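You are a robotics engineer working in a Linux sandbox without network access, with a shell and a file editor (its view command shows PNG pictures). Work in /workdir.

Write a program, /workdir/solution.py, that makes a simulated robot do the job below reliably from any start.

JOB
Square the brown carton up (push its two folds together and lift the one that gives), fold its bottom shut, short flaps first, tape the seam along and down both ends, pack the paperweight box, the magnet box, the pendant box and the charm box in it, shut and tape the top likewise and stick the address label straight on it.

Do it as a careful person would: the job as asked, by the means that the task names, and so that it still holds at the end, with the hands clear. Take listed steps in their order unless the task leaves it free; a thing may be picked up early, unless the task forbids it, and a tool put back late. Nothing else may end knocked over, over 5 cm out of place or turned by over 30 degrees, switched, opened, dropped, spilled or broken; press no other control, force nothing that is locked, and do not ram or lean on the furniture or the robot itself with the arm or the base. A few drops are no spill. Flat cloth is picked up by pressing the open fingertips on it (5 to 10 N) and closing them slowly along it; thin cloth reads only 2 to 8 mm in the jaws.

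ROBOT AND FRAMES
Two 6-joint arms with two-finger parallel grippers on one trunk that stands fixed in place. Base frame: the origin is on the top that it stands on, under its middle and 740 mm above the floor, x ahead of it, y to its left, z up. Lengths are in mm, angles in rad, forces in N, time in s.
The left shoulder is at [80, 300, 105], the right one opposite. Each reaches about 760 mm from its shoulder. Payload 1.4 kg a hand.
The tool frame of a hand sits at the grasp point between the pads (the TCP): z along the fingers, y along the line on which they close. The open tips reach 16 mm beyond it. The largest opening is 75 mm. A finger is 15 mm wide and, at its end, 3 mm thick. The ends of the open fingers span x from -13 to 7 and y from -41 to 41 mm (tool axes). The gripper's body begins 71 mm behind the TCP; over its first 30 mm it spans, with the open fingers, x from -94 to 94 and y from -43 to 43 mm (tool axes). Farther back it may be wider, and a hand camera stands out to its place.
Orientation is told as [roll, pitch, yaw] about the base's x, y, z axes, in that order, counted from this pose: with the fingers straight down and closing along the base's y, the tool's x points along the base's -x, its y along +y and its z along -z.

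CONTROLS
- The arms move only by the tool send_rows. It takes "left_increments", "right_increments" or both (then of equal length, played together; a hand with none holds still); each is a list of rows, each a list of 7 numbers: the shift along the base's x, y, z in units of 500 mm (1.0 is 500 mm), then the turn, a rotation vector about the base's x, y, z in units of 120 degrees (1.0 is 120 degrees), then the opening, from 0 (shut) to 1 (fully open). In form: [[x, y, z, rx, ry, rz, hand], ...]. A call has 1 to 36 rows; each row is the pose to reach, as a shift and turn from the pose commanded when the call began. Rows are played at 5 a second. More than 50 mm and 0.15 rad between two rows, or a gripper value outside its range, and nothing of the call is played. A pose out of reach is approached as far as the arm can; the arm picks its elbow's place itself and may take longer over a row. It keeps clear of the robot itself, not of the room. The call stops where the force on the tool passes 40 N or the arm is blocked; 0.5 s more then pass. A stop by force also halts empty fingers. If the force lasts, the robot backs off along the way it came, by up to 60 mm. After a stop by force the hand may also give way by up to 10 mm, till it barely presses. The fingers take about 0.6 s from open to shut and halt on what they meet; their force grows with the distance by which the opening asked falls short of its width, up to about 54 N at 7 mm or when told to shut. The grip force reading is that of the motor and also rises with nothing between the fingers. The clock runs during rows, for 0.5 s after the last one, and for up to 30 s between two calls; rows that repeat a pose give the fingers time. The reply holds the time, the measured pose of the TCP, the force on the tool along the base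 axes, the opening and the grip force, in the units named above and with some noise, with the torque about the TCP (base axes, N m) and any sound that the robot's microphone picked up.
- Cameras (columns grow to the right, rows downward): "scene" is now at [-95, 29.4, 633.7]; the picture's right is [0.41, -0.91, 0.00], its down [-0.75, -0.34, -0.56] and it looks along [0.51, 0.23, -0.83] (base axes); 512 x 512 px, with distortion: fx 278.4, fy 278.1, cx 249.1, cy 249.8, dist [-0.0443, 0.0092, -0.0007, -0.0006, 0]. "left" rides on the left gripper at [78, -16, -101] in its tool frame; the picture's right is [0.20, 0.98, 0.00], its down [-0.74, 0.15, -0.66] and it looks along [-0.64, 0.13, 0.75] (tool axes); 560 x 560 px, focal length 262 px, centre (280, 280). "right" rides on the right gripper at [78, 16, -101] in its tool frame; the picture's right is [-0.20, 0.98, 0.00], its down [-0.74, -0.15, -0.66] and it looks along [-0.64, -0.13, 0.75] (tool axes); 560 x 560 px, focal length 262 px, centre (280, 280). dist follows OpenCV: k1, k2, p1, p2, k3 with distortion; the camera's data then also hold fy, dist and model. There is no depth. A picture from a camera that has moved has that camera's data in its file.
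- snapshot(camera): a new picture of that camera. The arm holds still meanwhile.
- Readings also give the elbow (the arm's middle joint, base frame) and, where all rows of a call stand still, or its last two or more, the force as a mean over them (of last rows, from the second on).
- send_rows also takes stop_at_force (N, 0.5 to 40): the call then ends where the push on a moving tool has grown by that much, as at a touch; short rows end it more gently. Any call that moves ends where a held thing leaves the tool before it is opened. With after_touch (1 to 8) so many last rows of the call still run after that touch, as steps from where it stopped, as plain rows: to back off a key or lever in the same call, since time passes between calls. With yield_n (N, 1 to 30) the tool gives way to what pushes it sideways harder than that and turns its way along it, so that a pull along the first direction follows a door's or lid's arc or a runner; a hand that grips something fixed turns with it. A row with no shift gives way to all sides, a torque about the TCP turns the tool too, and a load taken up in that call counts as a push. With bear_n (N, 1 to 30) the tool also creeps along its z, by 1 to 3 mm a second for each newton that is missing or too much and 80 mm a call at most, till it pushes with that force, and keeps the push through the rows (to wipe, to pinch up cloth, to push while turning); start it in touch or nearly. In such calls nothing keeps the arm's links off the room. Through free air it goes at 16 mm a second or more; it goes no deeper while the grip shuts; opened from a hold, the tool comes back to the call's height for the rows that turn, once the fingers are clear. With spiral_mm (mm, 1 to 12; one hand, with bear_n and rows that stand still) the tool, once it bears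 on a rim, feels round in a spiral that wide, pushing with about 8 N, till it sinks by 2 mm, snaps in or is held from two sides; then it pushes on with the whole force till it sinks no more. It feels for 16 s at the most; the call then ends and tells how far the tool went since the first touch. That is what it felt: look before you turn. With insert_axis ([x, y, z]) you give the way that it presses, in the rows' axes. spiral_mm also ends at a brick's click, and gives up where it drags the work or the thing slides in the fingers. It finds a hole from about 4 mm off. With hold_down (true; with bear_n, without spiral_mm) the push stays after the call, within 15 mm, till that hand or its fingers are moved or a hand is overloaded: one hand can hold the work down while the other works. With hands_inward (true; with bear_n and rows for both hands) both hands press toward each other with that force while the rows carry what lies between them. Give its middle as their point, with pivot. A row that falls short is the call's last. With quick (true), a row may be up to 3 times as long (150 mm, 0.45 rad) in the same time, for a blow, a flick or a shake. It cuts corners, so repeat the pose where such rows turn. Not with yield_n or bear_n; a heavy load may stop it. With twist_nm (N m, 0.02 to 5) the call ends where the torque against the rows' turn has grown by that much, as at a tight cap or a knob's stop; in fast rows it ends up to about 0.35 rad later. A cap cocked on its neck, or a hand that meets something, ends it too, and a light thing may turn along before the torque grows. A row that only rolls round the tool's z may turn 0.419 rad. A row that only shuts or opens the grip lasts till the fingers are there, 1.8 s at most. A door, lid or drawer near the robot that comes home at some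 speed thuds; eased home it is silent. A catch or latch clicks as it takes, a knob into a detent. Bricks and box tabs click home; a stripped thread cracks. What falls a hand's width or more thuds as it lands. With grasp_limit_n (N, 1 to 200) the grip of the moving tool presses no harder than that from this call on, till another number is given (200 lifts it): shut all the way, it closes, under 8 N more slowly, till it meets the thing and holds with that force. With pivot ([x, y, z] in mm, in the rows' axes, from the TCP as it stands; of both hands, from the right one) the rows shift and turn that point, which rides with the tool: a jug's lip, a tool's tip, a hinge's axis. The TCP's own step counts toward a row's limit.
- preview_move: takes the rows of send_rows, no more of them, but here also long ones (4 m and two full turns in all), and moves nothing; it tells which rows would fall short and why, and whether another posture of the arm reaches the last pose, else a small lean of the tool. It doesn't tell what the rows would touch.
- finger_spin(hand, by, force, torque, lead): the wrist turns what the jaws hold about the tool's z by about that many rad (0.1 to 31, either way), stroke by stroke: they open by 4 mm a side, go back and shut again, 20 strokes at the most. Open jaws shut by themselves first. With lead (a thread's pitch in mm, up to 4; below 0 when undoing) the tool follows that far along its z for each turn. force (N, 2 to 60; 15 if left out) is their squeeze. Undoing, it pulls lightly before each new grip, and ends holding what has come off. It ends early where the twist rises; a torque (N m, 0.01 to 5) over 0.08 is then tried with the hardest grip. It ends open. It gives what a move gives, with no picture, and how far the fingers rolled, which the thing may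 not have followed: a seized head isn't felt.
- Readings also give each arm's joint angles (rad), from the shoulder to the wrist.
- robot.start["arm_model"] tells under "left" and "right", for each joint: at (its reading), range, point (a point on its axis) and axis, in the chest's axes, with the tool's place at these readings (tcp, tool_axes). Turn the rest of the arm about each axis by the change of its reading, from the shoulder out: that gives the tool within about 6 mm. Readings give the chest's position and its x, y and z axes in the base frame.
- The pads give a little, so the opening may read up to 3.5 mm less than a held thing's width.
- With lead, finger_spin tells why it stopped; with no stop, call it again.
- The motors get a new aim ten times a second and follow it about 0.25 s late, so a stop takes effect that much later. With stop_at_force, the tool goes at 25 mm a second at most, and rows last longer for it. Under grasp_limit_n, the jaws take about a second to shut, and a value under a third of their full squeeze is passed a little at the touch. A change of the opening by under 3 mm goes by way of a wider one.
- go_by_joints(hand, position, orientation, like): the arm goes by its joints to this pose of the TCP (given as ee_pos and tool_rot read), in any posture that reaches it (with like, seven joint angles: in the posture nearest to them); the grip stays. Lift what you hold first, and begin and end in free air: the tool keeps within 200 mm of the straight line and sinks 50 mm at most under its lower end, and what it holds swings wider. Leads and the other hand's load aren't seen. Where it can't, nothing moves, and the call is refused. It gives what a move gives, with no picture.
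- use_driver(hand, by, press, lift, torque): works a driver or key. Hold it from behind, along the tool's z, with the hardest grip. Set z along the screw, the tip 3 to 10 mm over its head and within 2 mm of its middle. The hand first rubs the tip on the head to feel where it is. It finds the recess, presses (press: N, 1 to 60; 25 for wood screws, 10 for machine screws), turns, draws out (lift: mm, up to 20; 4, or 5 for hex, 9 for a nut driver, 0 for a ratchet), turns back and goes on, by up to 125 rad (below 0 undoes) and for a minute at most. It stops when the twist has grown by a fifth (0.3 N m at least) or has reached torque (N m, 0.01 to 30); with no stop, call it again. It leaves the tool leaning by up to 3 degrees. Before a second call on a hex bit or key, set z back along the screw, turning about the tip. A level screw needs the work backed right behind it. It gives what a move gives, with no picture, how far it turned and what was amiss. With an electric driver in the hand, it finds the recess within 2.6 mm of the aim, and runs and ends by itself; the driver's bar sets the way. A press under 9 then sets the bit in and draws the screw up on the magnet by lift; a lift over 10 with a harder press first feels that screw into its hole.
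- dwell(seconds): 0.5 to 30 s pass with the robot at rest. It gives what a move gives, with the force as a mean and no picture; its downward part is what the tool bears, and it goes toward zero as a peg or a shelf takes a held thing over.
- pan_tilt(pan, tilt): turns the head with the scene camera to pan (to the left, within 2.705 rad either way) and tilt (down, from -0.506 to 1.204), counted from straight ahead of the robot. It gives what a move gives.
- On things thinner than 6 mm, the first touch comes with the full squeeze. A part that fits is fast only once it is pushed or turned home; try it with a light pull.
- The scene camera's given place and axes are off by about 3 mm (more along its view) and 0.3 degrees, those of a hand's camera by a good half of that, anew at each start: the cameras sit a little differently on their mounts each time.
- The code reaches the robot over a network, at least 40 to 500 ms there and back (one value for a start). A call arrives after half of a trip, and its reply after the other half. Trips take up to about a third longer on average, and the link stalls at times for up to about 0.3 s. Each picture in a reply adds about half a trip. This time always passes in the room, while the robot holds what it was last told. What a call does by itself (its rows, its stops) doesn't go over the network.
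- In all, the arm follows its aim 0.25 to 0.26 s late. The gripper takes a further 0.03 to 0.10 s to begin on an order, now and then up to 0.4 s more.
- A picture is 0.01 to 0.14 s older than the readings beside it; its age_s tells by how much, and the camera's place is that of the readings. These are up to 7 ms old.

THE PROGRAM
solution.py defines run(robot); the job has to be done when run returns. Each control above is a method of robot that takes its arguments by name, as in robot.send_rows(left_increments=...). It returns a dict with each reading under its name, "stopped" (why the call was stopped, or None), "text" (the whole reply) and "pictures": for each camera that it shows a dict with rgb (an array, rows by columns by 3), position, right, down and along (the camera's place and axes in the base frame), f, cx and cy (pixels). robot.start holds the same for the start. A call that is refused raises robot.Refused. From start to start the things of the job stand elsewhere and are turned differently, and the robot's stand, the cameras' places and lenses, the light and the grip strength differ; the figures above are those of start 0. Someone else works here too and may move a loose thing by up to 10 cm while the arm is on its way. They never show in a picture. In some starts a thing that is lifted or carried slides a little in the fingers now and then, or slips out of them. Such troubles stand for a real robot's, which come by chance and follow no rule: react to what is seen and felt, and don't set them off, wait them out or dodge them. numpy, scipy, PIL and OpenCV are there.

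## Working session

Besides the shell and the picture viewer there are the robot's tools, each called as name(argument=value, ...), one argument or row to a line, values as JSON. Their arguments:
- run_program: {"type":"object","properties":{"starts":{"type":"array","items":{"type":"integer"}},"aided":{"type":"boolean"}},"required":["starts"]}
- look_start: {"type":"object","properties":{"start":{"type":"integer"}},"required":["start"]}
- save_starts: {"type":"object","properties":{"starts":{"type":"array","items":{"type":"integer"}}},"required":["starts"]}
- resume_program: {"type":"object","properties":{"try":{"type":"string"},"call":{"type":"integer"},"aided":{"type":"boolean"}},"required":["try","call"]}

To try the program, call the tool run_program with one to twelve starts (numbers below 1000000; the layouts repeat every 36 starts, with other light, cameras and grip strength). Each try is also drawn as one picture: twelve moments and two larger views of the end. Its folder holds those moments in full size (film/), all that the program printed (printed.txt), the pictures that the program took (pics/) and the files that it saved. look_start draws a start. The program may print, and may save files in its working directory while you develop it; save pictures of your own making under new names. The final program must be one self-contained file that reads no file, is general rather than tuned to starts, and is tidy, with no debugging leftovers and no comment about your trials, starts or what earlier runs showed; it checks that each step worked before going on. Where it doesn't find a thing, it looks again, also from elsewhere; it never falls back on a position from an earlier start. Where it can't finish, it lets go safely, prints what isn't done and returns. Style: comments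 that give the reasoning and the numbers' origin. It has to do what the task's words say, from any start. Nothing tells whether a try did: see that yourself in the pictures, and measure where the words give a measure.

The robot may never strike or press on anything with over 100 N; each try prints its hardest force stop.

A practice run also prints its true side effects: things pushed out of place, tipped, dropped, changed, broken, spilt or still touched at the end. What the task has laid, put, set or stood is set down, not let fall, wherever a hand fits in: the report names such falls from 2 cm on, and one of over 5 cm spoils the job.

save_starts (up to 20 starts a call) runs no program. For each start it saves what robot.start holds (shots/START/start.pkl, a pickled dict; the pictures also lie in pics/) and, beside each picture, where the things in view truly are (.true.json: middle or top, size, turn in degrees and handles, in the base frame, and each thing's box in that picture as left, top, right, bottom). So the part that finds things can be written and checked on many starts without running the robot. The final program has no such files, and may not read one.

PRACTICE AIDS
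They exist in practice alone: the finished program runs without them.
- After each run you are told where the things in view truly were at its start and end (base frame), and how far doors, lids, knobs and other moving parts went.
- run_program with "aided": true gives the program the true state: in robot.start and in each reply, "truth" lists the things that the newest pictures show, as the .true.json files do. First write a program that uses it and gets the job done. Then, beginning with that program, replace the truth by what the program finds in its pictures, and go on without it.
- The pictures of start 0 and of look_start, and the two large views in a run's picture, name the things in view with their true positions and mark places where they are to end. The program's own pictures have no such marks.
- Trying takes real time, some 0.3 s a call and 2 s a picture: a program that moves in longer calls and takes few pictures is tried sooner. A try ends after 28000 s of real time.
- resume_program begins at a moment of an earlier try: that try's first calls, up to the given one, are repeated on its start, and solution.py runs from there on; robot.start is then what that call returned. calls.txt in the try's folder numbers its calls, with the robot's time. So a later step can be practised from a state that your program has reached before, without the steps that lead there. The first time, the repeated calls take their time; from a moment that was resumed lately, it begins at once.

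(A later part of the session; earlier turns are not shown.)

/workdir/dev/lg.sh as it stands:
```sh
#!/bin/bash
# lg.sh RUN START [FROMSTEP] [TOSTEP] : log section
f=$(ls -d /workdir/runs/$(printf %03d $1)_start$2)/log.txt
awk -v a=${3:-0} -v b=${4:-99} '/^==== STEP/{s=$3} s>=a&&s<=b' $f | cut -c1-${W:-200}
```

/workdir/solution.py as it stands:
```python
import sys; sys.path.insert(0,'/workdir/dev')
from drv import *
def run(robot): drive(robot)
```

```bash
cd /workdir; ls -l --time-style=full-iso runs/085_start13/solution.py runs/085_start13/ck* runs/085_start13/film.png| awk '{print $7,$9}' | head -4; W=170 dev/lg.sh 85 13 4 8
```

```text
03:24:32.933491404 runs/085_start13/ck_110.9.pkl
03:25:36.411190728 runs/085_start13/ck_145.2.pkl
03:26:12.146935598 runs/085_start13/ck_166.3.pkl
03:27:08.649808616 runs/085_start13/ck_196.6.pkl
==== STEP 4 standing it bottom up
tumble [('right', 195, 46, 0, -30), ('left', 210, 51, 0, -30), ('left', 210, 52, 0, -50), ('left', 195, 119, 0, -50), ('left', 195, 123, 0, -30)]
126 201s tumble:222 R [287 -205  92] off[3 -1 -2] 1d F[1 -3 -2] g50
127 202s tumble:222 L [295 62 118] off[2 -0 3] 1d F[1 -1 1] g0
128 203s tumble:223 L [294 49 118] off[1 1 5] 1d F[1 1 2] g0 R [287 -191  96] off[2 -1 1] 1d F[1 -0 -2] g50
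129 204s tumble:223 L [292 47 113] off[1 0 5] 1d F[1 1 0] g0 R [284 -190  95] off[1 -1 1] 0d F[2 -2 -1] g50
130 CONFIRM carton [288. -87.] [88. 80.] ov 0.97 was [288. -88.] [88. 80.]
131 206s tumble:225 L [289 36 110] off[-3 3 -2] 0d F[-2 4 -0] g0 R [286 -177  98] off[1 -1 2] 1d F[1 -5 -1] g50
132 207s tumble:227 L [288 34 112] off[-5 -1 -0] 1d F[-2 5 -0] g0 R [284 -176  98] off[-2 2 2] 1d F[1 -4 0] g50
133 213s tumble:230 L [269 73 149] off[3 -1 4] 1d F[4 8 1] g0 R [278 -134 149] off[-4 2 3] 1d F[-2 -3 -1] g50
134 215s tumble:232 L [265 74 121] off[-1 -0 4] 1d F[-1 6 -1] g0 R [282 -134 121] off[-1 3 4] 2d F[1 -5 -0] g50
135 216s tumble:233 L [263 105 126] off[-1 -0 -6] 1d F[-1 -2 -2] g0 R [286 -166 131] off[0 2 -1] 5d F[1 0 -1] g50
136 219s stand_on_top_flaps:248 L [330 418 229] off[-0 -2 -1] 1d F[-3 -2 -4] g0
137 223s stand_on_top_flaps:248 R [328 -417 223] off[-2 3 -7] 2d F[-1 1 -4] g50
138 SEE stand_on_top_flaps:249 carton [302. -29.] [93. -0.  1. -1. -4.] ov 0.99 | true [302. -29. 122.] a=-87 ez=[   0.   -0. -100.] th=86 
CHECKPOINT before step 5 folding the short bottom flaps call 139 t 224.7 cpu 23
==== STEP 5 folding the short bottom flaps
140 228s fold_short_flaps:317 L [297 105 221] off[2 2 -2] 1d F[-1 0 -1] g0
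141 233s fold_short_flaps:317 R [311 -164 226] off[2 -4 3] 10d F[-1 1 -1] g0
142 CONFIRM carton [302. -29.] [93. -0.  1. -1. -4.] ov 0.99 was [302. -29.] [93. -0.  1. -1. -4.]
143 236s fold_short_flaps:319 L [300 15 165] off[0 -4 4] 2d F[-2 1 2] g0 R [306 -75 169] off[1 2 8] 2d F[-0 0 4] g0
144 238s fold_short_flaps:324 L [298 61 118] off[0 -1 3] 1d F[-2 -0 -1] g0
145 241s fold_short_flaps:326 L [297 26 149] off[-3  7 -12] 3d F[3 -2 3] g0
146 243s fold_short_flaps:324 R [307 -122 118] off[0 -3 2] 0d F[-0 1 0] g0
147 245s fold_short_flaps:326 R [304 -82 151] off[-0 -6 -10] 3d F[1 1 1] g0
148 248s fold_short_flaps:327 L [297 76 228] off[1 -0 -6] 1d F[0 -1 -1] g0 R [307 -135 229] off[-1 -1 -4] 2d F[2 -1 2] g0
149 249s fold_short_flaps:328 L [298 126 277] off[2 -1 -7] 3d F[-0 -1 -2] g0 R [310 -185 284] off[2 -1 0] 29d F[1 -1 1] g0
150 SEE fold_short_flaps:331 carton [301. -46.] [93. -2. -2. 85. -3.] ov 0.99 | true [301. -46. 122.] a=-87 ez=[   0.    0. -100.] th=87 lb=81 rb=91
CHECKPOINT before step 6 folding the long bottom flaps call 151 t 250.7 cpu 23
==== STEP 6 folding the long bottom flaps
152 255s swing:283 L [331 418 230] off[1 -2 -0] 1d F[0 -0 -1] g0
153 256s swing:283 R [229 -98 260] off[-4 -2 -2] 1d F[-1 -2 -3] g59
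154 258s swing:284 R [230 -51 218] off[0 -1 2] 0d F[2 -0 2] g59
155 260s swing:285 R [230 -51 217] off[1 -1 1] 0d F[-0 0 2] g3
156 263s swing:288 R [275 31 216] off[-2 -8 -0] 2d F[-0 -4 -0] g3
157 264s swing:289 R [275 31 216] off[-2 -8 -0] 2d F[0 -2 -1] g3
158 265s swing:289 R [276 39 215] off[-2 -8 -1] 2d F[-0 -4 -1] g3
159 266s swing:291 R [276 40 216] off[-3 -7 -0] 1d F[-1 -2 -2] g40
160 268s swing:292 R [233 34 262] off[-1 -1 -0] 1d F[-0 -4 -4] g40
161 SEE swing:293 carton [297. -37.] [16. -2. -2. 85. -3.] ov 0.98 | true [295. -37. 122.] a=-164 ez=[   0.   -0. -100.] th=87 lb=81 rb=91
162 271s fold_long_flaps:359 L [269 63 222] off[1 2 -2] 1d F[3 1 2] g0
163 275s fold_long_flaps:359 R [326 -135 229] off[0 2 5] 14d F[3 -1 2] g0
164 279s fold_long_flaps:360 L [289 -18 176] off[-2 1 2] 1d F[-2 1 6] g0 R [304 -56 176] off[2 -0 1] 1d F[1 1 6] g0
165 282s fold_long_flaps:362 L [265 79 264] off[2 -1 -7] 1d F[-1 -1 -3] g0 R [325 -155 266] off[1 1 -5] 25d F[-2 1 -2] g0
166 SEE fold_long_flaps:364 carton [300. -38.] [15. 39. 41. 87. -1.] ov 0.97 | true [297. -38. 122.] a=-165 ez=[  -0.   -0. -100.] th=89 bb=42 fb=42 lb=87 rb=91
CHECKPOINT before step 7 taping the bottom call 167 t 283.9 cpu 24
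==== STEP 7 taping the bottom
168 287s pick_up:12 L [221 476 116] off[5 1 4] 1d F[0 0 1] g60
171 SEE pick_up:13 gun [215. 457.] [192.] ov 0.93 | true [217.0, 458.0, 29.0] -168.0 tilt 0
172 290s pick_up:16 L [247 481 86] off[-3 -2 -1] 1d F[-1 0 -1] g60
173 291s pick_up:17 L [252 485 66] off[1 3 4] 1d F[-1 1 2] g60
174 292s pick_up:17 L [250 482 63] off[0 2 1] 0d F[1 1 0] g60
175 294s pick_up:18 L [251 483 16] off[2 2 4] 1d F[-1 0 1] g60
176 295s pick_up:21 L [250 482 12] off[1 2 4] 1d F[-0 0 1] g60
177 297s pick_up:22 L [250 482 11] off[1 1 3] 1d F[0 1 2] g22
178 298s take_gun:49 L [252 483 118] off[1 -0 -4] 0d F[-0 -0 -7] g22
179 301s hold_shut:111 R [358 -23 247] off[0 -1 3] 5d F[2 1 2] g75
180 302s hold_shut:112 R [357 -24 237] off[-0 -1 5] 3d F[-2 -2 -2] g75
181 303s hold_shut:112 R [358 -23 234] off[-0 -1 2] 2d F[-2 -2 -2] g75
182 306s hold_shut:113 R [353 -24 165] off[-5 -3 -9] 3d F[-2 1 12] g52
184 SEE hold_shut:116 carton [298. -41.] [18. 90. 90. 90. -2.] ov 0.98 | true [296. -40. 121.] a=-163 ez=[  -0.   -0. -100.] th=88 bb=90 fb=90 lb=90
185 314s roll_tape:141 L [159 -87 224] off[4 1 10] 2d F[1 0 -2] g22
188 317s roll_tape:143 L [167 -85 125] off[2 -1 9] 1d F[0 -1 -1] g22
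189 318s roll_tape:143 L [164 -84 114] off[2 -1 7] 1d F[2 -1 -2] g22
190 321s roll_tape:146 L [193 -78 117] off[6 -1 1] 2d F[-7 -3 -6] g22 R [352 -24 165] off[-6 -3 -9] 3d F[2 2 13] g52
  >> 191 heard: rip, rip
191 323s roll_tape:149 L [194 -76 159] off[2 -1 -5] 1d F[-8 -0 -7] g22
  >> 192 heard: rip
192 324s roll_tape:158 L [226 -66 193] off[34 9 19] 7d F[-0 0 -8] g22
  >> 193 heard: rip
193 326s roll_tape:163 L [237 -56 181] off[9 7 -8] 3d F[0 -1 1] g22 R [354 -24 165] off[-4 -3 -9] 2d F[-0 1 13] g52
  >> 194 heard: rip
194 328s roll_tape:166 L [254 -56 179] off[5 1 -2] 1d F[-1 -1 4] g22
195 331s let_go_of_top:122 R [400 -144 241] off[2 1 -3] 7d F[5 2 5] g52
  >> 196 heard: rip, rip, rip
196 335s roll_tape:170 L [357 -26 179] off[13 1 -3] 4d F[-5 0 -1] g22
197 338s roll_tape:172 R [250 -84 203] off[-3 -2 -1] 0d F[-2 -2 -2] g30
198 340s roll_tape:173 R [246 -94 171] off[-7 -12 -3] 3d F[1 -0 13] g30
  >> 199 heard: rip
199 342s roll_tape:174 L [394 -11 178] off[3 0 -3] 2d F[-4 0 1] g22
200 346s roll_tape:178 L [425 -2 151] off[3 -0 9] 3d F[1 -0 -4] g22
  >> 201 heard: rip
201 348s roll_tape:181 L [402 -4 151] off[-5 3 0] 2d F[9 2 -3] g22 R [247 -94 171] off[-6 -12 -3] 3d F[-4 -2 15] g30
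  >> 202 heard: rip
202 350s roll_tape:183 L [402 -8 98] off[-1 0 9] 2d F[9 2 -2] g22
203 353s roll_tape:189 L [400 -7 96] off[-3 1 -3] 1d F[11 1 -4] g22
204 354s roll_tape:189 L [400 -8 101] off[-3 0 3] 2d F[14 1 -3] g22
205 355s roll_tape:189 L [403 -9 110] off[-0 -1 11] 2d F[11 3 -0] g22
206 357s roll_tape:189 L [406 -11 116] off[3 -3 18] 2d F[10 2 2] g22
207 358s roll_tape:189 L [410 -12 121] off[7 -4 23] 3d F[10 2 1] g22
  >> 208 heard: snap
208 360s roll_tape:192 L [406 -9 100] off[3 -1 2] 2d F[1 -1 -3] g22 R [245 -92 171] off[-8 -11 -3] 3d F[-1 -2 14] g30
209 362s roll_tape:194 L [432  0 218] off[5 1 -6] 0d F[-0 1 -7] g22
210 364s let_go_of_top:122 R [295 -207 246] off[2 -1 2] 20d F[-0 2 0] g30
213 370s put_gun:69 L [253 485 117] off[2 2 5] 1d F[-0 -0 -4] g22
214 372s put_gun:70 L [253 485 37] off[2 2 5] 1d F[0 1 -2] g22
215 373s put_gun:70 L [249 483 35] off[1 3 3] 1d F[1 1 -3] g22
216 374s put_gun:71 L [249 484 16] off[1 3 6] 1d F[0 0 -1] g22
217 375s put_gun:73 L [248 483 14] off[0 3 2] 1d F[-1 -0 -1] g22
218 377s put_gun:74 L [248 483 14] off[0 3 2] 1d F[-1 -0 -0] g60
219 379s put_gun:76 L [248 483 107] off[-2 0 -5] 1d F[-2 -2 -2] g60
222 SEE put_gun:77 gun [209. 456.] [192.] ov 0.95 | true [212.0, 459.0, 29.0] -168.0 tilt 0
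224 SEE tape:203 carton [299. -41.] [19. 90. 90. 90. -2.] ov 0.97 | true [296. -40. 122.] a=-162 ez=[   0.   -0. -100.] th=88 bb=90 fb=90 lb=90
CHECKPOINT before step 8 turning the carton upright call 225 t 384.6 cpu 25
==== STEP 8 turning the carton upright
226 SEE turn_upright:254 carton [299. -41.] [19. 89. 89. 90. -3.] ov 0.97 | true [296. -40. 122.] a=-162 ez=[   0.   -0. -100.] th=88 bb=90 fb=90 lb=90
tumble [('right', 15, 69, 0, -30), ('right', 15, 167, 0, 5), ('right', 30, 209, 0, 5), ('right', 30, 212, 0, -30), ('right', 45, 413, 0, -30)]
227 389s tumble:222 R [334 -142 100] off[0 -0 2] 0d F[1 -0 1] g50
228 393s tumble:222 L [270 56 101] off[3 1 3] 1d F[1 -1 2] g0
229 394s tumble:223 L [268 45 92] off[-3 3 -6] 1d F[-1 2 -2] g0 R [330 -130 101] off[1 -2 3] 1d F[1 -1 1] g50
230 394s tumble:223 L [274 40 103] off[-1 1 -1] 0d F[-2 2 -1] g0 R [328 -127  97] off[-0 -0 1] 0d F[0 -0 -2] g50
231 CONFIRM carton [299. -42.] [19. 88. 89. 90. -3.] ov 0.97 was [299. -41.] [19. 89. 89. 90. -3.]
232 396s tumble:225 L [276 27 104] off[0 -1 6] 1d F[-1 4 0] g0 R [323 -115  98] off[-1 -0 -0] 1d F[1 -2 1] g50
233 397s tumble:227 L [276 26 105] off[1 -2 7] 1d F[-5 9 1] g0 R [322 -115  98] off[-2 -0 0] 1d F[4 -6 -2] g50
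235 406s tumble:230 L [315 44 102] off[5 1 1] 1d F[4 7 1] g0 R [304 -103 105] off[-6 2 4] 2d F[0 -8 2] g50
236 408s tumble:232 L [310 44 75] off[0 1 2] 0d F[0 6 0] g0 R [308 -106  76] off[-2 1 3] 1d F[-1 -7 1] g50
237 410s tumble:233 L [308 76 81] off[-2 0 -7] 1d F[-1 -0 -3] g0 R [309 -138  86] off[-1 1 -2] 1d F[0 1 -3] g50
238 412s turn_upright:261 L [333 419 225] off[3 -1 -5] 1d F[1 -0 0] g0
239 416s turn_upright:261 R [331 -417 226] off[1 3 -4] 1d F[-1 2 -3] g50
240 SEE turn_upright:262 carton [304. -28.] [ 5.  0. -1.  2.  2.] ov 0.98 | true [303. -29.  52.] a=5 ez=[  0.   0. 100.] th=88 fb=90
CHECKPOINT before step 9 packing the goods call 241 t 417.3 cpu 27
```

```bash
cd /workdir; W=170 dev/lg.sh 85 13 9 | grep -v "pick_up:1[267]"; W=170 dev/lg.sh 85 1 3;  W=170 dev/lg.sh 85 2 7
```

```text
==== STEP 9 packing the goods
242 418s swing:283 L [333 420 225] off[3 -0 -5] 1d F[1 -1 0] g0
243 421s swing:283 R [277 -103 201] off[-1 -0 -2] 1d F[-1 -4 -4] g59
244 422s swing:284 R [309 -99 151] off[-1 0 5] 1d F[-0 1 2] g59
245 424s swing:285 R [309 -100 150] off[-1 -0 4] 0d F[-0 -1 2] g3
246 427s swing:288 R [365 -51 150] off[2 3 4] 2d F[-3 -0 0] g3
247 428s swing:289 R [365 -52 150] off[2 3 4] 1d F[-2 -2 0] g3
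248 429s swing:289 R [365 -52 150] off[5 5 4] 2d F[0 2 -0] g3
249 431s swing:291 R [363 -53 149] off[3 4 3] 1d F[1 1 1] g39
250 432s swing:292 R [348 -87 195] off[-0 1 -7] 1d F[-2 -0 -4] g39
251 SEE swing:293 carton [297. -23.] [70. -1.  0. -0.  2.] ov 0.99 | true [296. -21.  52.] a=69 ez=[  0.   0. 100.] th=88 bb=90 fb=90 lb=90 rb=90
252 434s pack:256 L [332 420 226] off[2 0 -4] 1d F[1 -1 -1] g0
253 SEE pack_one:236 carton [297. -23.] [70. -2.  0. -0.  2.] ov 0.99 | true [296. -21.  52.] a=69 ez=[  0.   0. 100.] th=88 bb=90 fb=90 lb=90 rb=90
257 SEE pick_up:13 paperweight box [ 183. -504.] [-39.] ov 0.95 | true [182.0, -502.0, 28.0] -129.0 tilt 0
261 445s pick_up:18 R [177 -499  38] off[0 -1 4] 0d F[-2 0 0] g75
262 446s pick_up:21 R [176 -499  34] off[0 -0 4] 0d F[-0 -0 2] g75
263 448s pick_up:22 R [176 -499  34] off[0 -0 4] 0d F[-0 0 2] g53
264 449s pack_one:241 R [177 -497 118] off[0 2 -6] 1d F[-1 1 -3] g53
265 453s pack_one:242 R [272 -3 224] off[-1 -3 -1] 19d F[-3 -4 -6] g53
266 456s pack_one:243 R [266 11 109] off[-2 -4 -1] 1d F[-2 -4 -2] g53
267 458s pack_one:244 R [264 16 42] off[1 -0 4] 1d F[1 -1 -0] g53
268 460s pack_one:246 R [263 16 42] off[1 -1 4] 0d F[1 0 1] g62
269 462s pack_one:249 R [267 -10 198] off[-1 2 -7] 14d F[-2 -2 -3] g50
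271 SEE pack_one:236 carton [297. -23.] [70. -3.  1.  0.  2.] ov 0.99 | true [296. -21.  52.] a=69 ez=[  0.   0. 100.] th=88 fb=90 lb=90 rb=90
275 SEE pick_up:13 magnet box [ 116. -579.] [44.] ov 0.94 | true [115.0, -576.0, 28.0] -137.0 tilt 0
279 476s pick_up:18 R [111 -573  39] off[-0 -2 5] 1d F[-1 -1 1] g75
280 477s pick_up:21 R [110 -572  33] off[-1 -1 4] 1d F[-1 1 2] g75
281 478s pick_up:22 R [110 -572  33] off[-1 -1 4] 1d F[0 0 2] g52
282 480s pack_one:241 R [111 -570 117] off[0 2 -7] 1d F[-1 -0 -3] g52
283 485s pack_one:242 R [262 -32 228] off[1 0 3] 19d F[1 -0 1] g52
284 487s pack_one:243 R [244 -47 106] off[-1 1 -4] 1d F[0 -0 -1] g52
285 490s pack_one:244 R [249 -16 41] off[-3 -5 3] 0d F[-2 -4 -0] g52
286 492s pack_one:246 R [250 -15 41] off[-2 -4 3] 0d F[-1 -2 1] g62
287 494s pack_one:249 R [267 -10 199] off[-2 3 -6] 14d F[-3 -1 -4] g50
289 SEE pack_one:236 carton [306.  -3.] [68. -3.  1.  0.  2.] ov 0.99 | true [305.  -2.  52.] a=67 ez=[ -0.   0. 100.] th=88 fb=90 lb=90 rb=90
293 SEE pick_up:13 pendant box [ 256. -570.] [-44.] ov 0.96 | true [257.0, -568.0, 28.0] -134.0 tilt 0
297 507s pick_up:18 R [250 -566  40] off[0 -1 6] 1d F[1 0 1] g75
298 508s pick_up:21 R [250 -565  34] off[-1 -2 5] 1d F[-1 -0 0] g75
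299 510s pick_up:22 R [250 -565  33] off[-0 -2 5] 1d F[1 -1 3] g52
300 512s pack_one:241 R [250 -563 117] off[-1 1 -7] 0d F[-1 0 -2] g52
301 518s pack_one:242 R [337 -3 229] off[-1 -0 4] 19d F[-3 -2 -3] g52
302 520s pack_one:243 R [348  3 111] off[-4 -3 1] 1d F[-4 -4 -2] g52
303 522s pack_one:244 R [356  4 44] off[-1 1 6] 1d F[0 2 1] g52
304 524s pack_one:246 R [356  4 44] off[-1 1 6] 1d F[-0 -1 1] g62
305 527s pack_one:249 R [336 -11 203] off[3 3 -2] 15d F[2 2 2] g50
307 SEE pack_one:236 carton [306.  -3.] [68. -3.  1.  0.  2.] ov 0.93 | true [305.  -2.  52.] a=67 ez=[ -0.   0. 100.] th=88 fb=90 lb=90 rb=90
311 SEE pick_up:13 charm box [ 191. -646.] [-36.] ov 0.94 | true [190.0, -643.0, 28.0] -126.0 tilt 0
315 544s pick_up:18 R [195 -639  40] off[-0 -1 6] 1d F[-0 1 1] g74
316 545s pick_up:21 R [195 -640  34] off[-1 -2 5] 1d F[-1 0 2] g74
317 547s pick_up:22 R [195 -640  34] off[-1 -2 5] 1d F[1 -2 3] g52
318 548s pack_one:241 R [196 -638 116] off[0 1 -8] 1d F[-1 -0 -3] g52
319 556s pack_one:242 R [325 -34 230] off[0 -0 5] 18d F[-0 0 -1] g52
320 558s pack_one:243 R [325 -57 108] off[-2 0 -2] 1d F[-0 1 1] g52
321 561s pack_one:244 R [346 -29 41] off[-1 -4 3] 0d F[-2 -4 -1] g52
322 563s pack_one:246 R [346 -29 41] off[-1 -4 3] 0d F[-2 -3 0] g62
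323 566s pack_one:249 R [335 -15 198] off[1 -1 -7] 13d F[2 3 1] g50
324 571s pack:260 R [330 -421 230] off[-0 -1 -0] 1d F[2 -0 3] g50
326 SEE pack:261 carton [306.  -3.] [68. -3.  1.  0.  2.] ov 0.88 | true [305.  -1.  52.] a=67 ez=[  0.  -0. 100.] th=88 lb=90 rb=90
CHECKPOINT before step 10 folding the short top flaps call 327 t 574.3 cpu 29
==== STEP 10 folding the short top flaps
328 579s fold_short_flaps:317 L [358 122 156] off[2 3 3] 15d F[-1 0 1] g0
329 582s fold_short_flaps:317 R [257 -127 155] off[2 -2 2] 1d F[2 -0 2] g0
330 CONFIRM carton [306.  -3.] [68. -3.  1.  0.  2.] ov 0.88 was [306.  -3.] [68. -3.  1.  0.  2.]
331 586s fold_short_flaps:319 L [324 42 95] off[-0 -0 4] 1d F[0 -0 4] g0 R [284 -48 92] off[-3 -1 2] 1d F[-1 -1 2] g0
332 587s fold_short_flaps:324 L [332 51 73] off[3 -1 8] 2d F[0 -2 4] g0
333 588s fold_short_flaps:326 L [322 45 84] off[-2 3 -7] 1d F[1 -1 1] g0
334 591s fold_short_flaps:324 R [282 -73 55] off[10 14 9] 5d F[-0 2 4] g0
335 593s fold_short_flaps:326 R [282 -54 81] off[-6 -7 -10] 3d F[1 3 2] g0
336 595s fold_short_flaps:327 L [348 94 159] off[2 -1 -4] 8d F[4 -1 1] g0 R [268 -98 165] off[2 3 2] 0d F[0 0 2] g0
337 597s fold_short_flaps:328 L [347 142 214] off[2 -3 0] 27d F[0 -1 1] g0 R [265 -150 211] off[-1 1 -2] 1d F[-2 2 -3] g0
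338 SEE fold_short_flaps:331 carton [300. -19.] [67. -1.  0. 85.  2.] ov 0.91 | true [299. -17.  52.] a=67 ez=[  0.  -0. 100.] th=88 lt=65 rt=75
CHECKPOINT before step 11 folding the long top flaps call 339 t 598.2 cpu 29
==== STEP 11 folding the long top flaps
340 603s swing:283 L [330 418 226] off[0 -2 -4] 1d F[-1 -1 -1] g0
341 604s swing:283 R [220 -22 202] off[-1 -1 -1] 1d F[-1 -3 -4] g60
342 606s swing:284 R [234  7 151] off[0 -2 5] 1d F[1 1 2] g60
343 608s swing:285 R [234  7 150] off[0 -1 4] 0d F[-0 -1 2] g3
344 610s swing:288 R [274 38 149] off[-3 -1 3] 1d F[-1 -4 -1] g3
345 611s swing:289 R [273 38 149] off[-3 -1 3] 1d F[-1 -4 0] g3
346 612s swing:289 R [275 38 149] off[-4 -2 3] 1d F[-2 -3 -2] g3
347 614s swing:291 R [276 38 149] off[-4 -2 3] 1d F[-2 -3 -2] g40
348 616s swing:292 R [248 32 200] off[-0 0 -3] 1d F[0 -1 -2] g40
349 SEE swing:293 carton [294. -29.] [16. -1. -1. 85.  2.] ov 0.91 | true [294. -28.  52.] a=16 ez=[ -0.  -0. 100.] th=88 lb=90 lt=65 rt=75
350 620s fold_long_flaps:352 R [322 -122 160] off[-0 3 6] 1d F[-1 1 1] g0
351 622s fold_long_flaps:352 L [332 57 195] off[-1 1 0] 16d F[-5 3 -5] g50
352 625s fold_long_flaps:353 L [335 43 96] off[-4 8 1] 1d F[-3 5 -0] g50
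353 628s fold_long_flaps:354 L [339 57 95] off[-1 22 0] 4d F[-0 6 2] g51 R [300 -52 141] off[1 -5 37] 5d F[1 -13 21] g0
354 630s fold_long_flaps:355 L [334 61 187] off[0 6 -8] 14d F[3 -0 1] g50
355 632s fold_long_flaps:356 L [288 74 164] off[23 7 10] 7d F[4 5 7] g9
  >> 356 stopped in row 11 (left hand): the force on the tool passed its limit at 42 N (the readings are from after the stop); the commanded pose is now the measured one
FAILED shut:371 fold_long_flaps:357 move:282 play:319 Trouble: a move ended early (stopped in row 11 (left hand): the force on the tool passed its limit at 42 N (the read
END [290. -37.  52.] a=8 ez=[ -0.  -0. 100.] th=90 ft=6 lb=90 lt=68 rt=75
==== STEP 3 squaring the carton up
130 156s open_carton:108 L [310 306 61] off[2 2 -2] 1d F[4 1 1] g6
131 160s open_carton:108 R [311 -61 60] off[0 1 -2] 1d F[4 1 0] g0
132 161s open_carton:109 L [309 306 25] off[1 2 2] 1d F[1 0 2] g6 R [313 -62 24] off[2 1 2] 1d F[1 0 2] g0
133 162s open_carton:109 L [308 305 24] off[1 2 1] 1d F[0 0 -0] g6 R [310 -64 22] off[2 -0 -0] 0d F[1 1 1] g0
134 CONFIRM carton [307. 123.] [90.] ov 0.95 was [309. 121.] [90.]
135 163s open_carton:111 L [309 306  3] off[2 4 0] 2d F[-0 0 4] g6 R [304 -67 -1] off[-4 -3 -3] 1d F[0 -0 4] g0
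  >> 136 stopped in row 6 (right hand): the force on the tool passed its limit at 40 N (the readings are from after the stop); the commanded pose is now the measured one
FAILED square_up:166 open_carton:116 move:282 play:319 Trouble: a move ended early (stopped in row 6 (right hand): the force on the tool passed its limit at 40 N (the rea
END [310. 134.   7.] a=-90 ez=[-100.   -1.   -0.] th=2 
==== STEP 7 taping the bottom
181 264s pick_up:12 L [231 482 112] off[2 -2 -0] 1d F[0 -0 1] g60
184 SEE pick_up:13 gun [224. 472.] [-176.] ov 0.92 | true [224.0, 468.0, 29.0] -176.0 tilt 0
185 266s pick_up:16 L [259 492 87] off[-5 -1 -0] 1d F[-2 -1 -1] g60
186 268s pick_up:17 L [264 495 67] off[1 3 5] 1d F[-0 -0 1] g60
187 268s pick_up:17 L [263 492 66] off[0 2 4] 0d F[0 1 1] g60
188 270s pick_up:18 L [263 493 16] off[1 3 4] 1d F[0 1 2] g60
189 271s pick_up:21 L [263 492 12] off[0 2 4] 1d F[1 1 1] g60
190 272s pick_up:22 L [262 492 11] off[0 2 4] 0d F[-3 -1 2] g22
191 274s take_gun:49 L [264 495 117] off[1 2 -5] 0d F[-1 -2 -6] g22
192 276s hold_shut:111 R [356 -22 249] off[-1 -2 5] 5d F[-2 -3 -2] g75
193 277s hold_shut:112 R [356 -23 236] off[-2 -3 4] 3d F[1 1 3] g75
194 278s hold_shut:112 R [359 -19 233] off[-1 -2 1] 3d F[1 1 1] g75
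195 281s hold_shut:113 R [356 -20 168] off[-4 -3 -6] 3d F[-2 0 13] g52
197 SEE hold_shut:116 carton [301. -41.] [19. 90. 90. 90. -2.] ov 0.98 | true [300. -41. 121.] a=-161 ez=[  -0.    0. -100.] th=88 bb=90 fb=90 lb=90
198 289s roll_tape:141 L [158 -89 221] off[0 1 7] 1d F[1 1 -2] g22
201 291s roll_tape:143 L [170 -88 123] off[2 -1 7] 1d F[0 -0 -2] g22
202 292s roll_tape:143 L [168 -87 116] off[1 -2 7] 1d F[1 0 -3] g22
203 294s roll_tape:146 L [195 -78 116] off[4 1 0] 2d F[-6 -4 -4] g22 R [354 -20 167] off[-6 -3 -7] 2d F[3 1 15] g52
  >> 204 left hand out of reach, approached as far as the arm can: row 5 (row 5: the arm would meet the other arm; short by 10.0 mm and 0.0 rad) | the right forearm leant
FAILED tape:201 roll_tape:149 move:282 play:319 Trouble: a move ended early (left hand out of reach, approached as far as the arm can: row 5 (row 5: the arm would meet th
END [301. -42. 121.] a=-160 ez=[  -0.   -0. -100.] th=88 bb=90 fb=90 lb=90
```

```bash
cd /workdir && ls -la . src dev && wc -l src/*.py
```

```text
.:
total 48
drwxr-xr-x   8 agent agent 4096 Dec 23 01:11 .
drwxr-xr-x  22 root  root  4096 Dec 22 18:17 ..
drwxr-xr-x   3 agent agent 4096 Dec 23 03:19 dev
drwxr-xr-x   2 agent agent 4096 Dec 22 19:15 pics
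drwxr-xr-x 107 agent agent 4096 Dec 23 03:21 runs
drwxr-xr-x  42 agent agent 4096 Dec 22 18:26 shots
-rw-r--r--   1 agent agent   93 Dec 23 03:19 solution.py
drwxr-xr-x   2 agent agent 4096 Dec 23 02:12 src
drwxr-xr-x   3 agent agent 4096 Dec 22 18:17 start0
-rw-r--r--   1 agent agent  795 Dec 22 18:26 tab.py

dev:
total 296
drwxr-xr-x 3 agent agent  4096 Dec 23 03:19 .
drwxr-xr-x 8 agent agent  4096 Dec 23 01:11 ..
drwxr-xr-x 2 agent agent  4096 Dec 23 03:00 __pycache__
-rw-r--r-- 1 agent agent  2541 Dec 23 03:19 bx.py
-rw-r--r-- 1 agent agent  2871 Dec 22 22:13 calfit.py
-rw-r--r-- 1 agent agent  2690 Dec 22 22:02 calfit2.py
-rw-r--r-- 1 agent agent  1463 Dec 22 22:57 calgun.py
-rw-r--r-- 1 agent agent  2181 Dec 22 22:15 calrun.py
-rw-r--r-- 1 agent agent  1613 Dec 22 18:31 cam.py
-rw-r--r-- 1 agent agent  3005 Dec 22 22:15 cloud.py
-rw-r--r-- 1 agent agent  2047 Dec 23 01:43 col.py
-rw-r--r-- 1 agent agent  5137 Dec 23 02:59 drv.py
-rw-r--r-- 1 agent agent  3431 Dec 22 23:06 dv.py
-rw-r--r-- 1 agent agent   272 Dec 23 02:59 ed.py
-rw-r--r-- 1 agent agent  3959 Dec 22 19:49 ex1.py
-rw-r--r-- 1 agent agent  5570 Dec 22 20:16 ex2.py
-rw-r--r-- 1 agent agent  5177 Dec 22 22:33 ex3.py
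-rw-r--r-- 1 agent agent  6892 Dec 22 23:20 ex4.py
-rw-r--r-- 1 agent agent  1266 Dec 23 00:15 ex5.py
-rw-r--r-- 1 agent agent  5275 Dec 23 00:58 ex6.py
-rw-r--r-- 1 agent agent  6503 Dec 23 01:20 ex7.py
-rw-r--r-- 1 agent agent   998 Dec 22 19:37 f1.py
-rw-r--r-- 1 agent agent  1287 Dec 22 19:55 f2.py
-rw-r--r-- 1 agent agent  1000 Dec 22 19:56 f3.py
-rw-r--r-- 1 agent agent   776 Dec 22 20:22 f4.py
-rw-r--r-- 1 agent agent  1505 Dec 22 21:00 f5.py
-rw-r--r-- 1 agent agent  1335 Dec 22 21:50 f6.py
-rw-r--r-- 1 agent agent  1083 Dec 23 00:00 f7.py
-rw-r--r-- 1 agent agent  1066 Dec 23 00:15 f8.py
-rw-r--r-- 1 agent agent   762 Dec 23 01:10 f9.py
-rw-r--r-- 1 agent agent  1252 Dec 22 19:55 geo.py
-rw-r--r-- 1 agent agent  1751 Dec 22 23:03 gunfit.py
-rw-r--r-- 1 agent agent  2150 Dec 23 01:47 hx.py
-rw-r--r-- 1 agent agent  1123 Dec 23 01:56 k1.py
-rw-r--r-- 1 agent agent  1246 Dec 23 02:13 k2.py
-rw-r--r-- 1 agent agent  2856 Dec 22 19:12 kin.py
-rw-r--r-- 1 agent agent   673 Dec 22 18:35 lastpics.py
-rw-r--r-- 1 agent agent  1548 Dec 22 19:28 layouts.py
-rwxr-xr-x 1 agent agent   209 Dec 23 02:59 lg.sh
-rwxr-xr-x 1 agent agent   109 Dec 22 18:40 log
-rw-r--r-- 1 agent agent  6129 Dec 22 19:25 mo.py
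-rw-r--r-- 1 agent agent  1841 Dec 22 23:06 mock.py
-rw-r--r-- 1 agent agent   747 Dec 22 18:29 mont.py
-rw-r--r-- 1 agent agent  1439 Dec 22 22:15 ov.py
-rw-r--r-- 1 agent agent 60701 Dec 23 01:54 placed80.pkl
-rw-r--r-- 1 agent agent  4596 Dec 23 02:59 plan.py
-rwxr-xr-x 1 agent agent   316 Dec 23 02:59 sm.sh
-rw-r--r-- 1 agent agent   410 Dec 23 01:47 t1.py
-rw-r--r-- 1 agent agent   810 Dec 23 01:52 t2.py
-rw-r--r-- 1 agent agent  2364 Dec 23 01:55 t3.py
-rw-r--r-- 1 agent agent   964 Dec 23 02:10 t4.py
-rw-r--r-- 1 agent agent   765 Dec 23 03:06 v.py

src:
total 112
drwxr-xr-x 2 agent agent  4096 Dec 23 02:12 .
drwxr-xr-x 8 agent agent  4096 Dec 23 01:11 ..
-rw-r--r-- 1 agent agent 20317 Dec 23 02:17 a_core.py
-rw-r--r-- 1 agent agent 18030 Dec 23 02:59 b_sight.py
-rw-r--r-- 1 agent agent  5839 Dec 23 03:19 c_things.py
-rw-r--r-- 1 agent agent  7509 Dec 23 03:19 d_bench.py
-rw-r--r-- 1 agent agent 20853 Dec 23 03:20 e_carton.py
-rw-r--r-- 1 agent agent 16792 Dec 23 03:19 f_tools.py
-rw-r--r-- 1 agent agent   822 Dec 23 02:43 g_run.py
  425 src/a_core.py
  324 src/b_sight.py
  119 src/c_things.py
  145 src/d_bench.py
  371 src/e_carton.py
  352 src/f_tools.py
   19 src/g_run.py
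 1755 total
```

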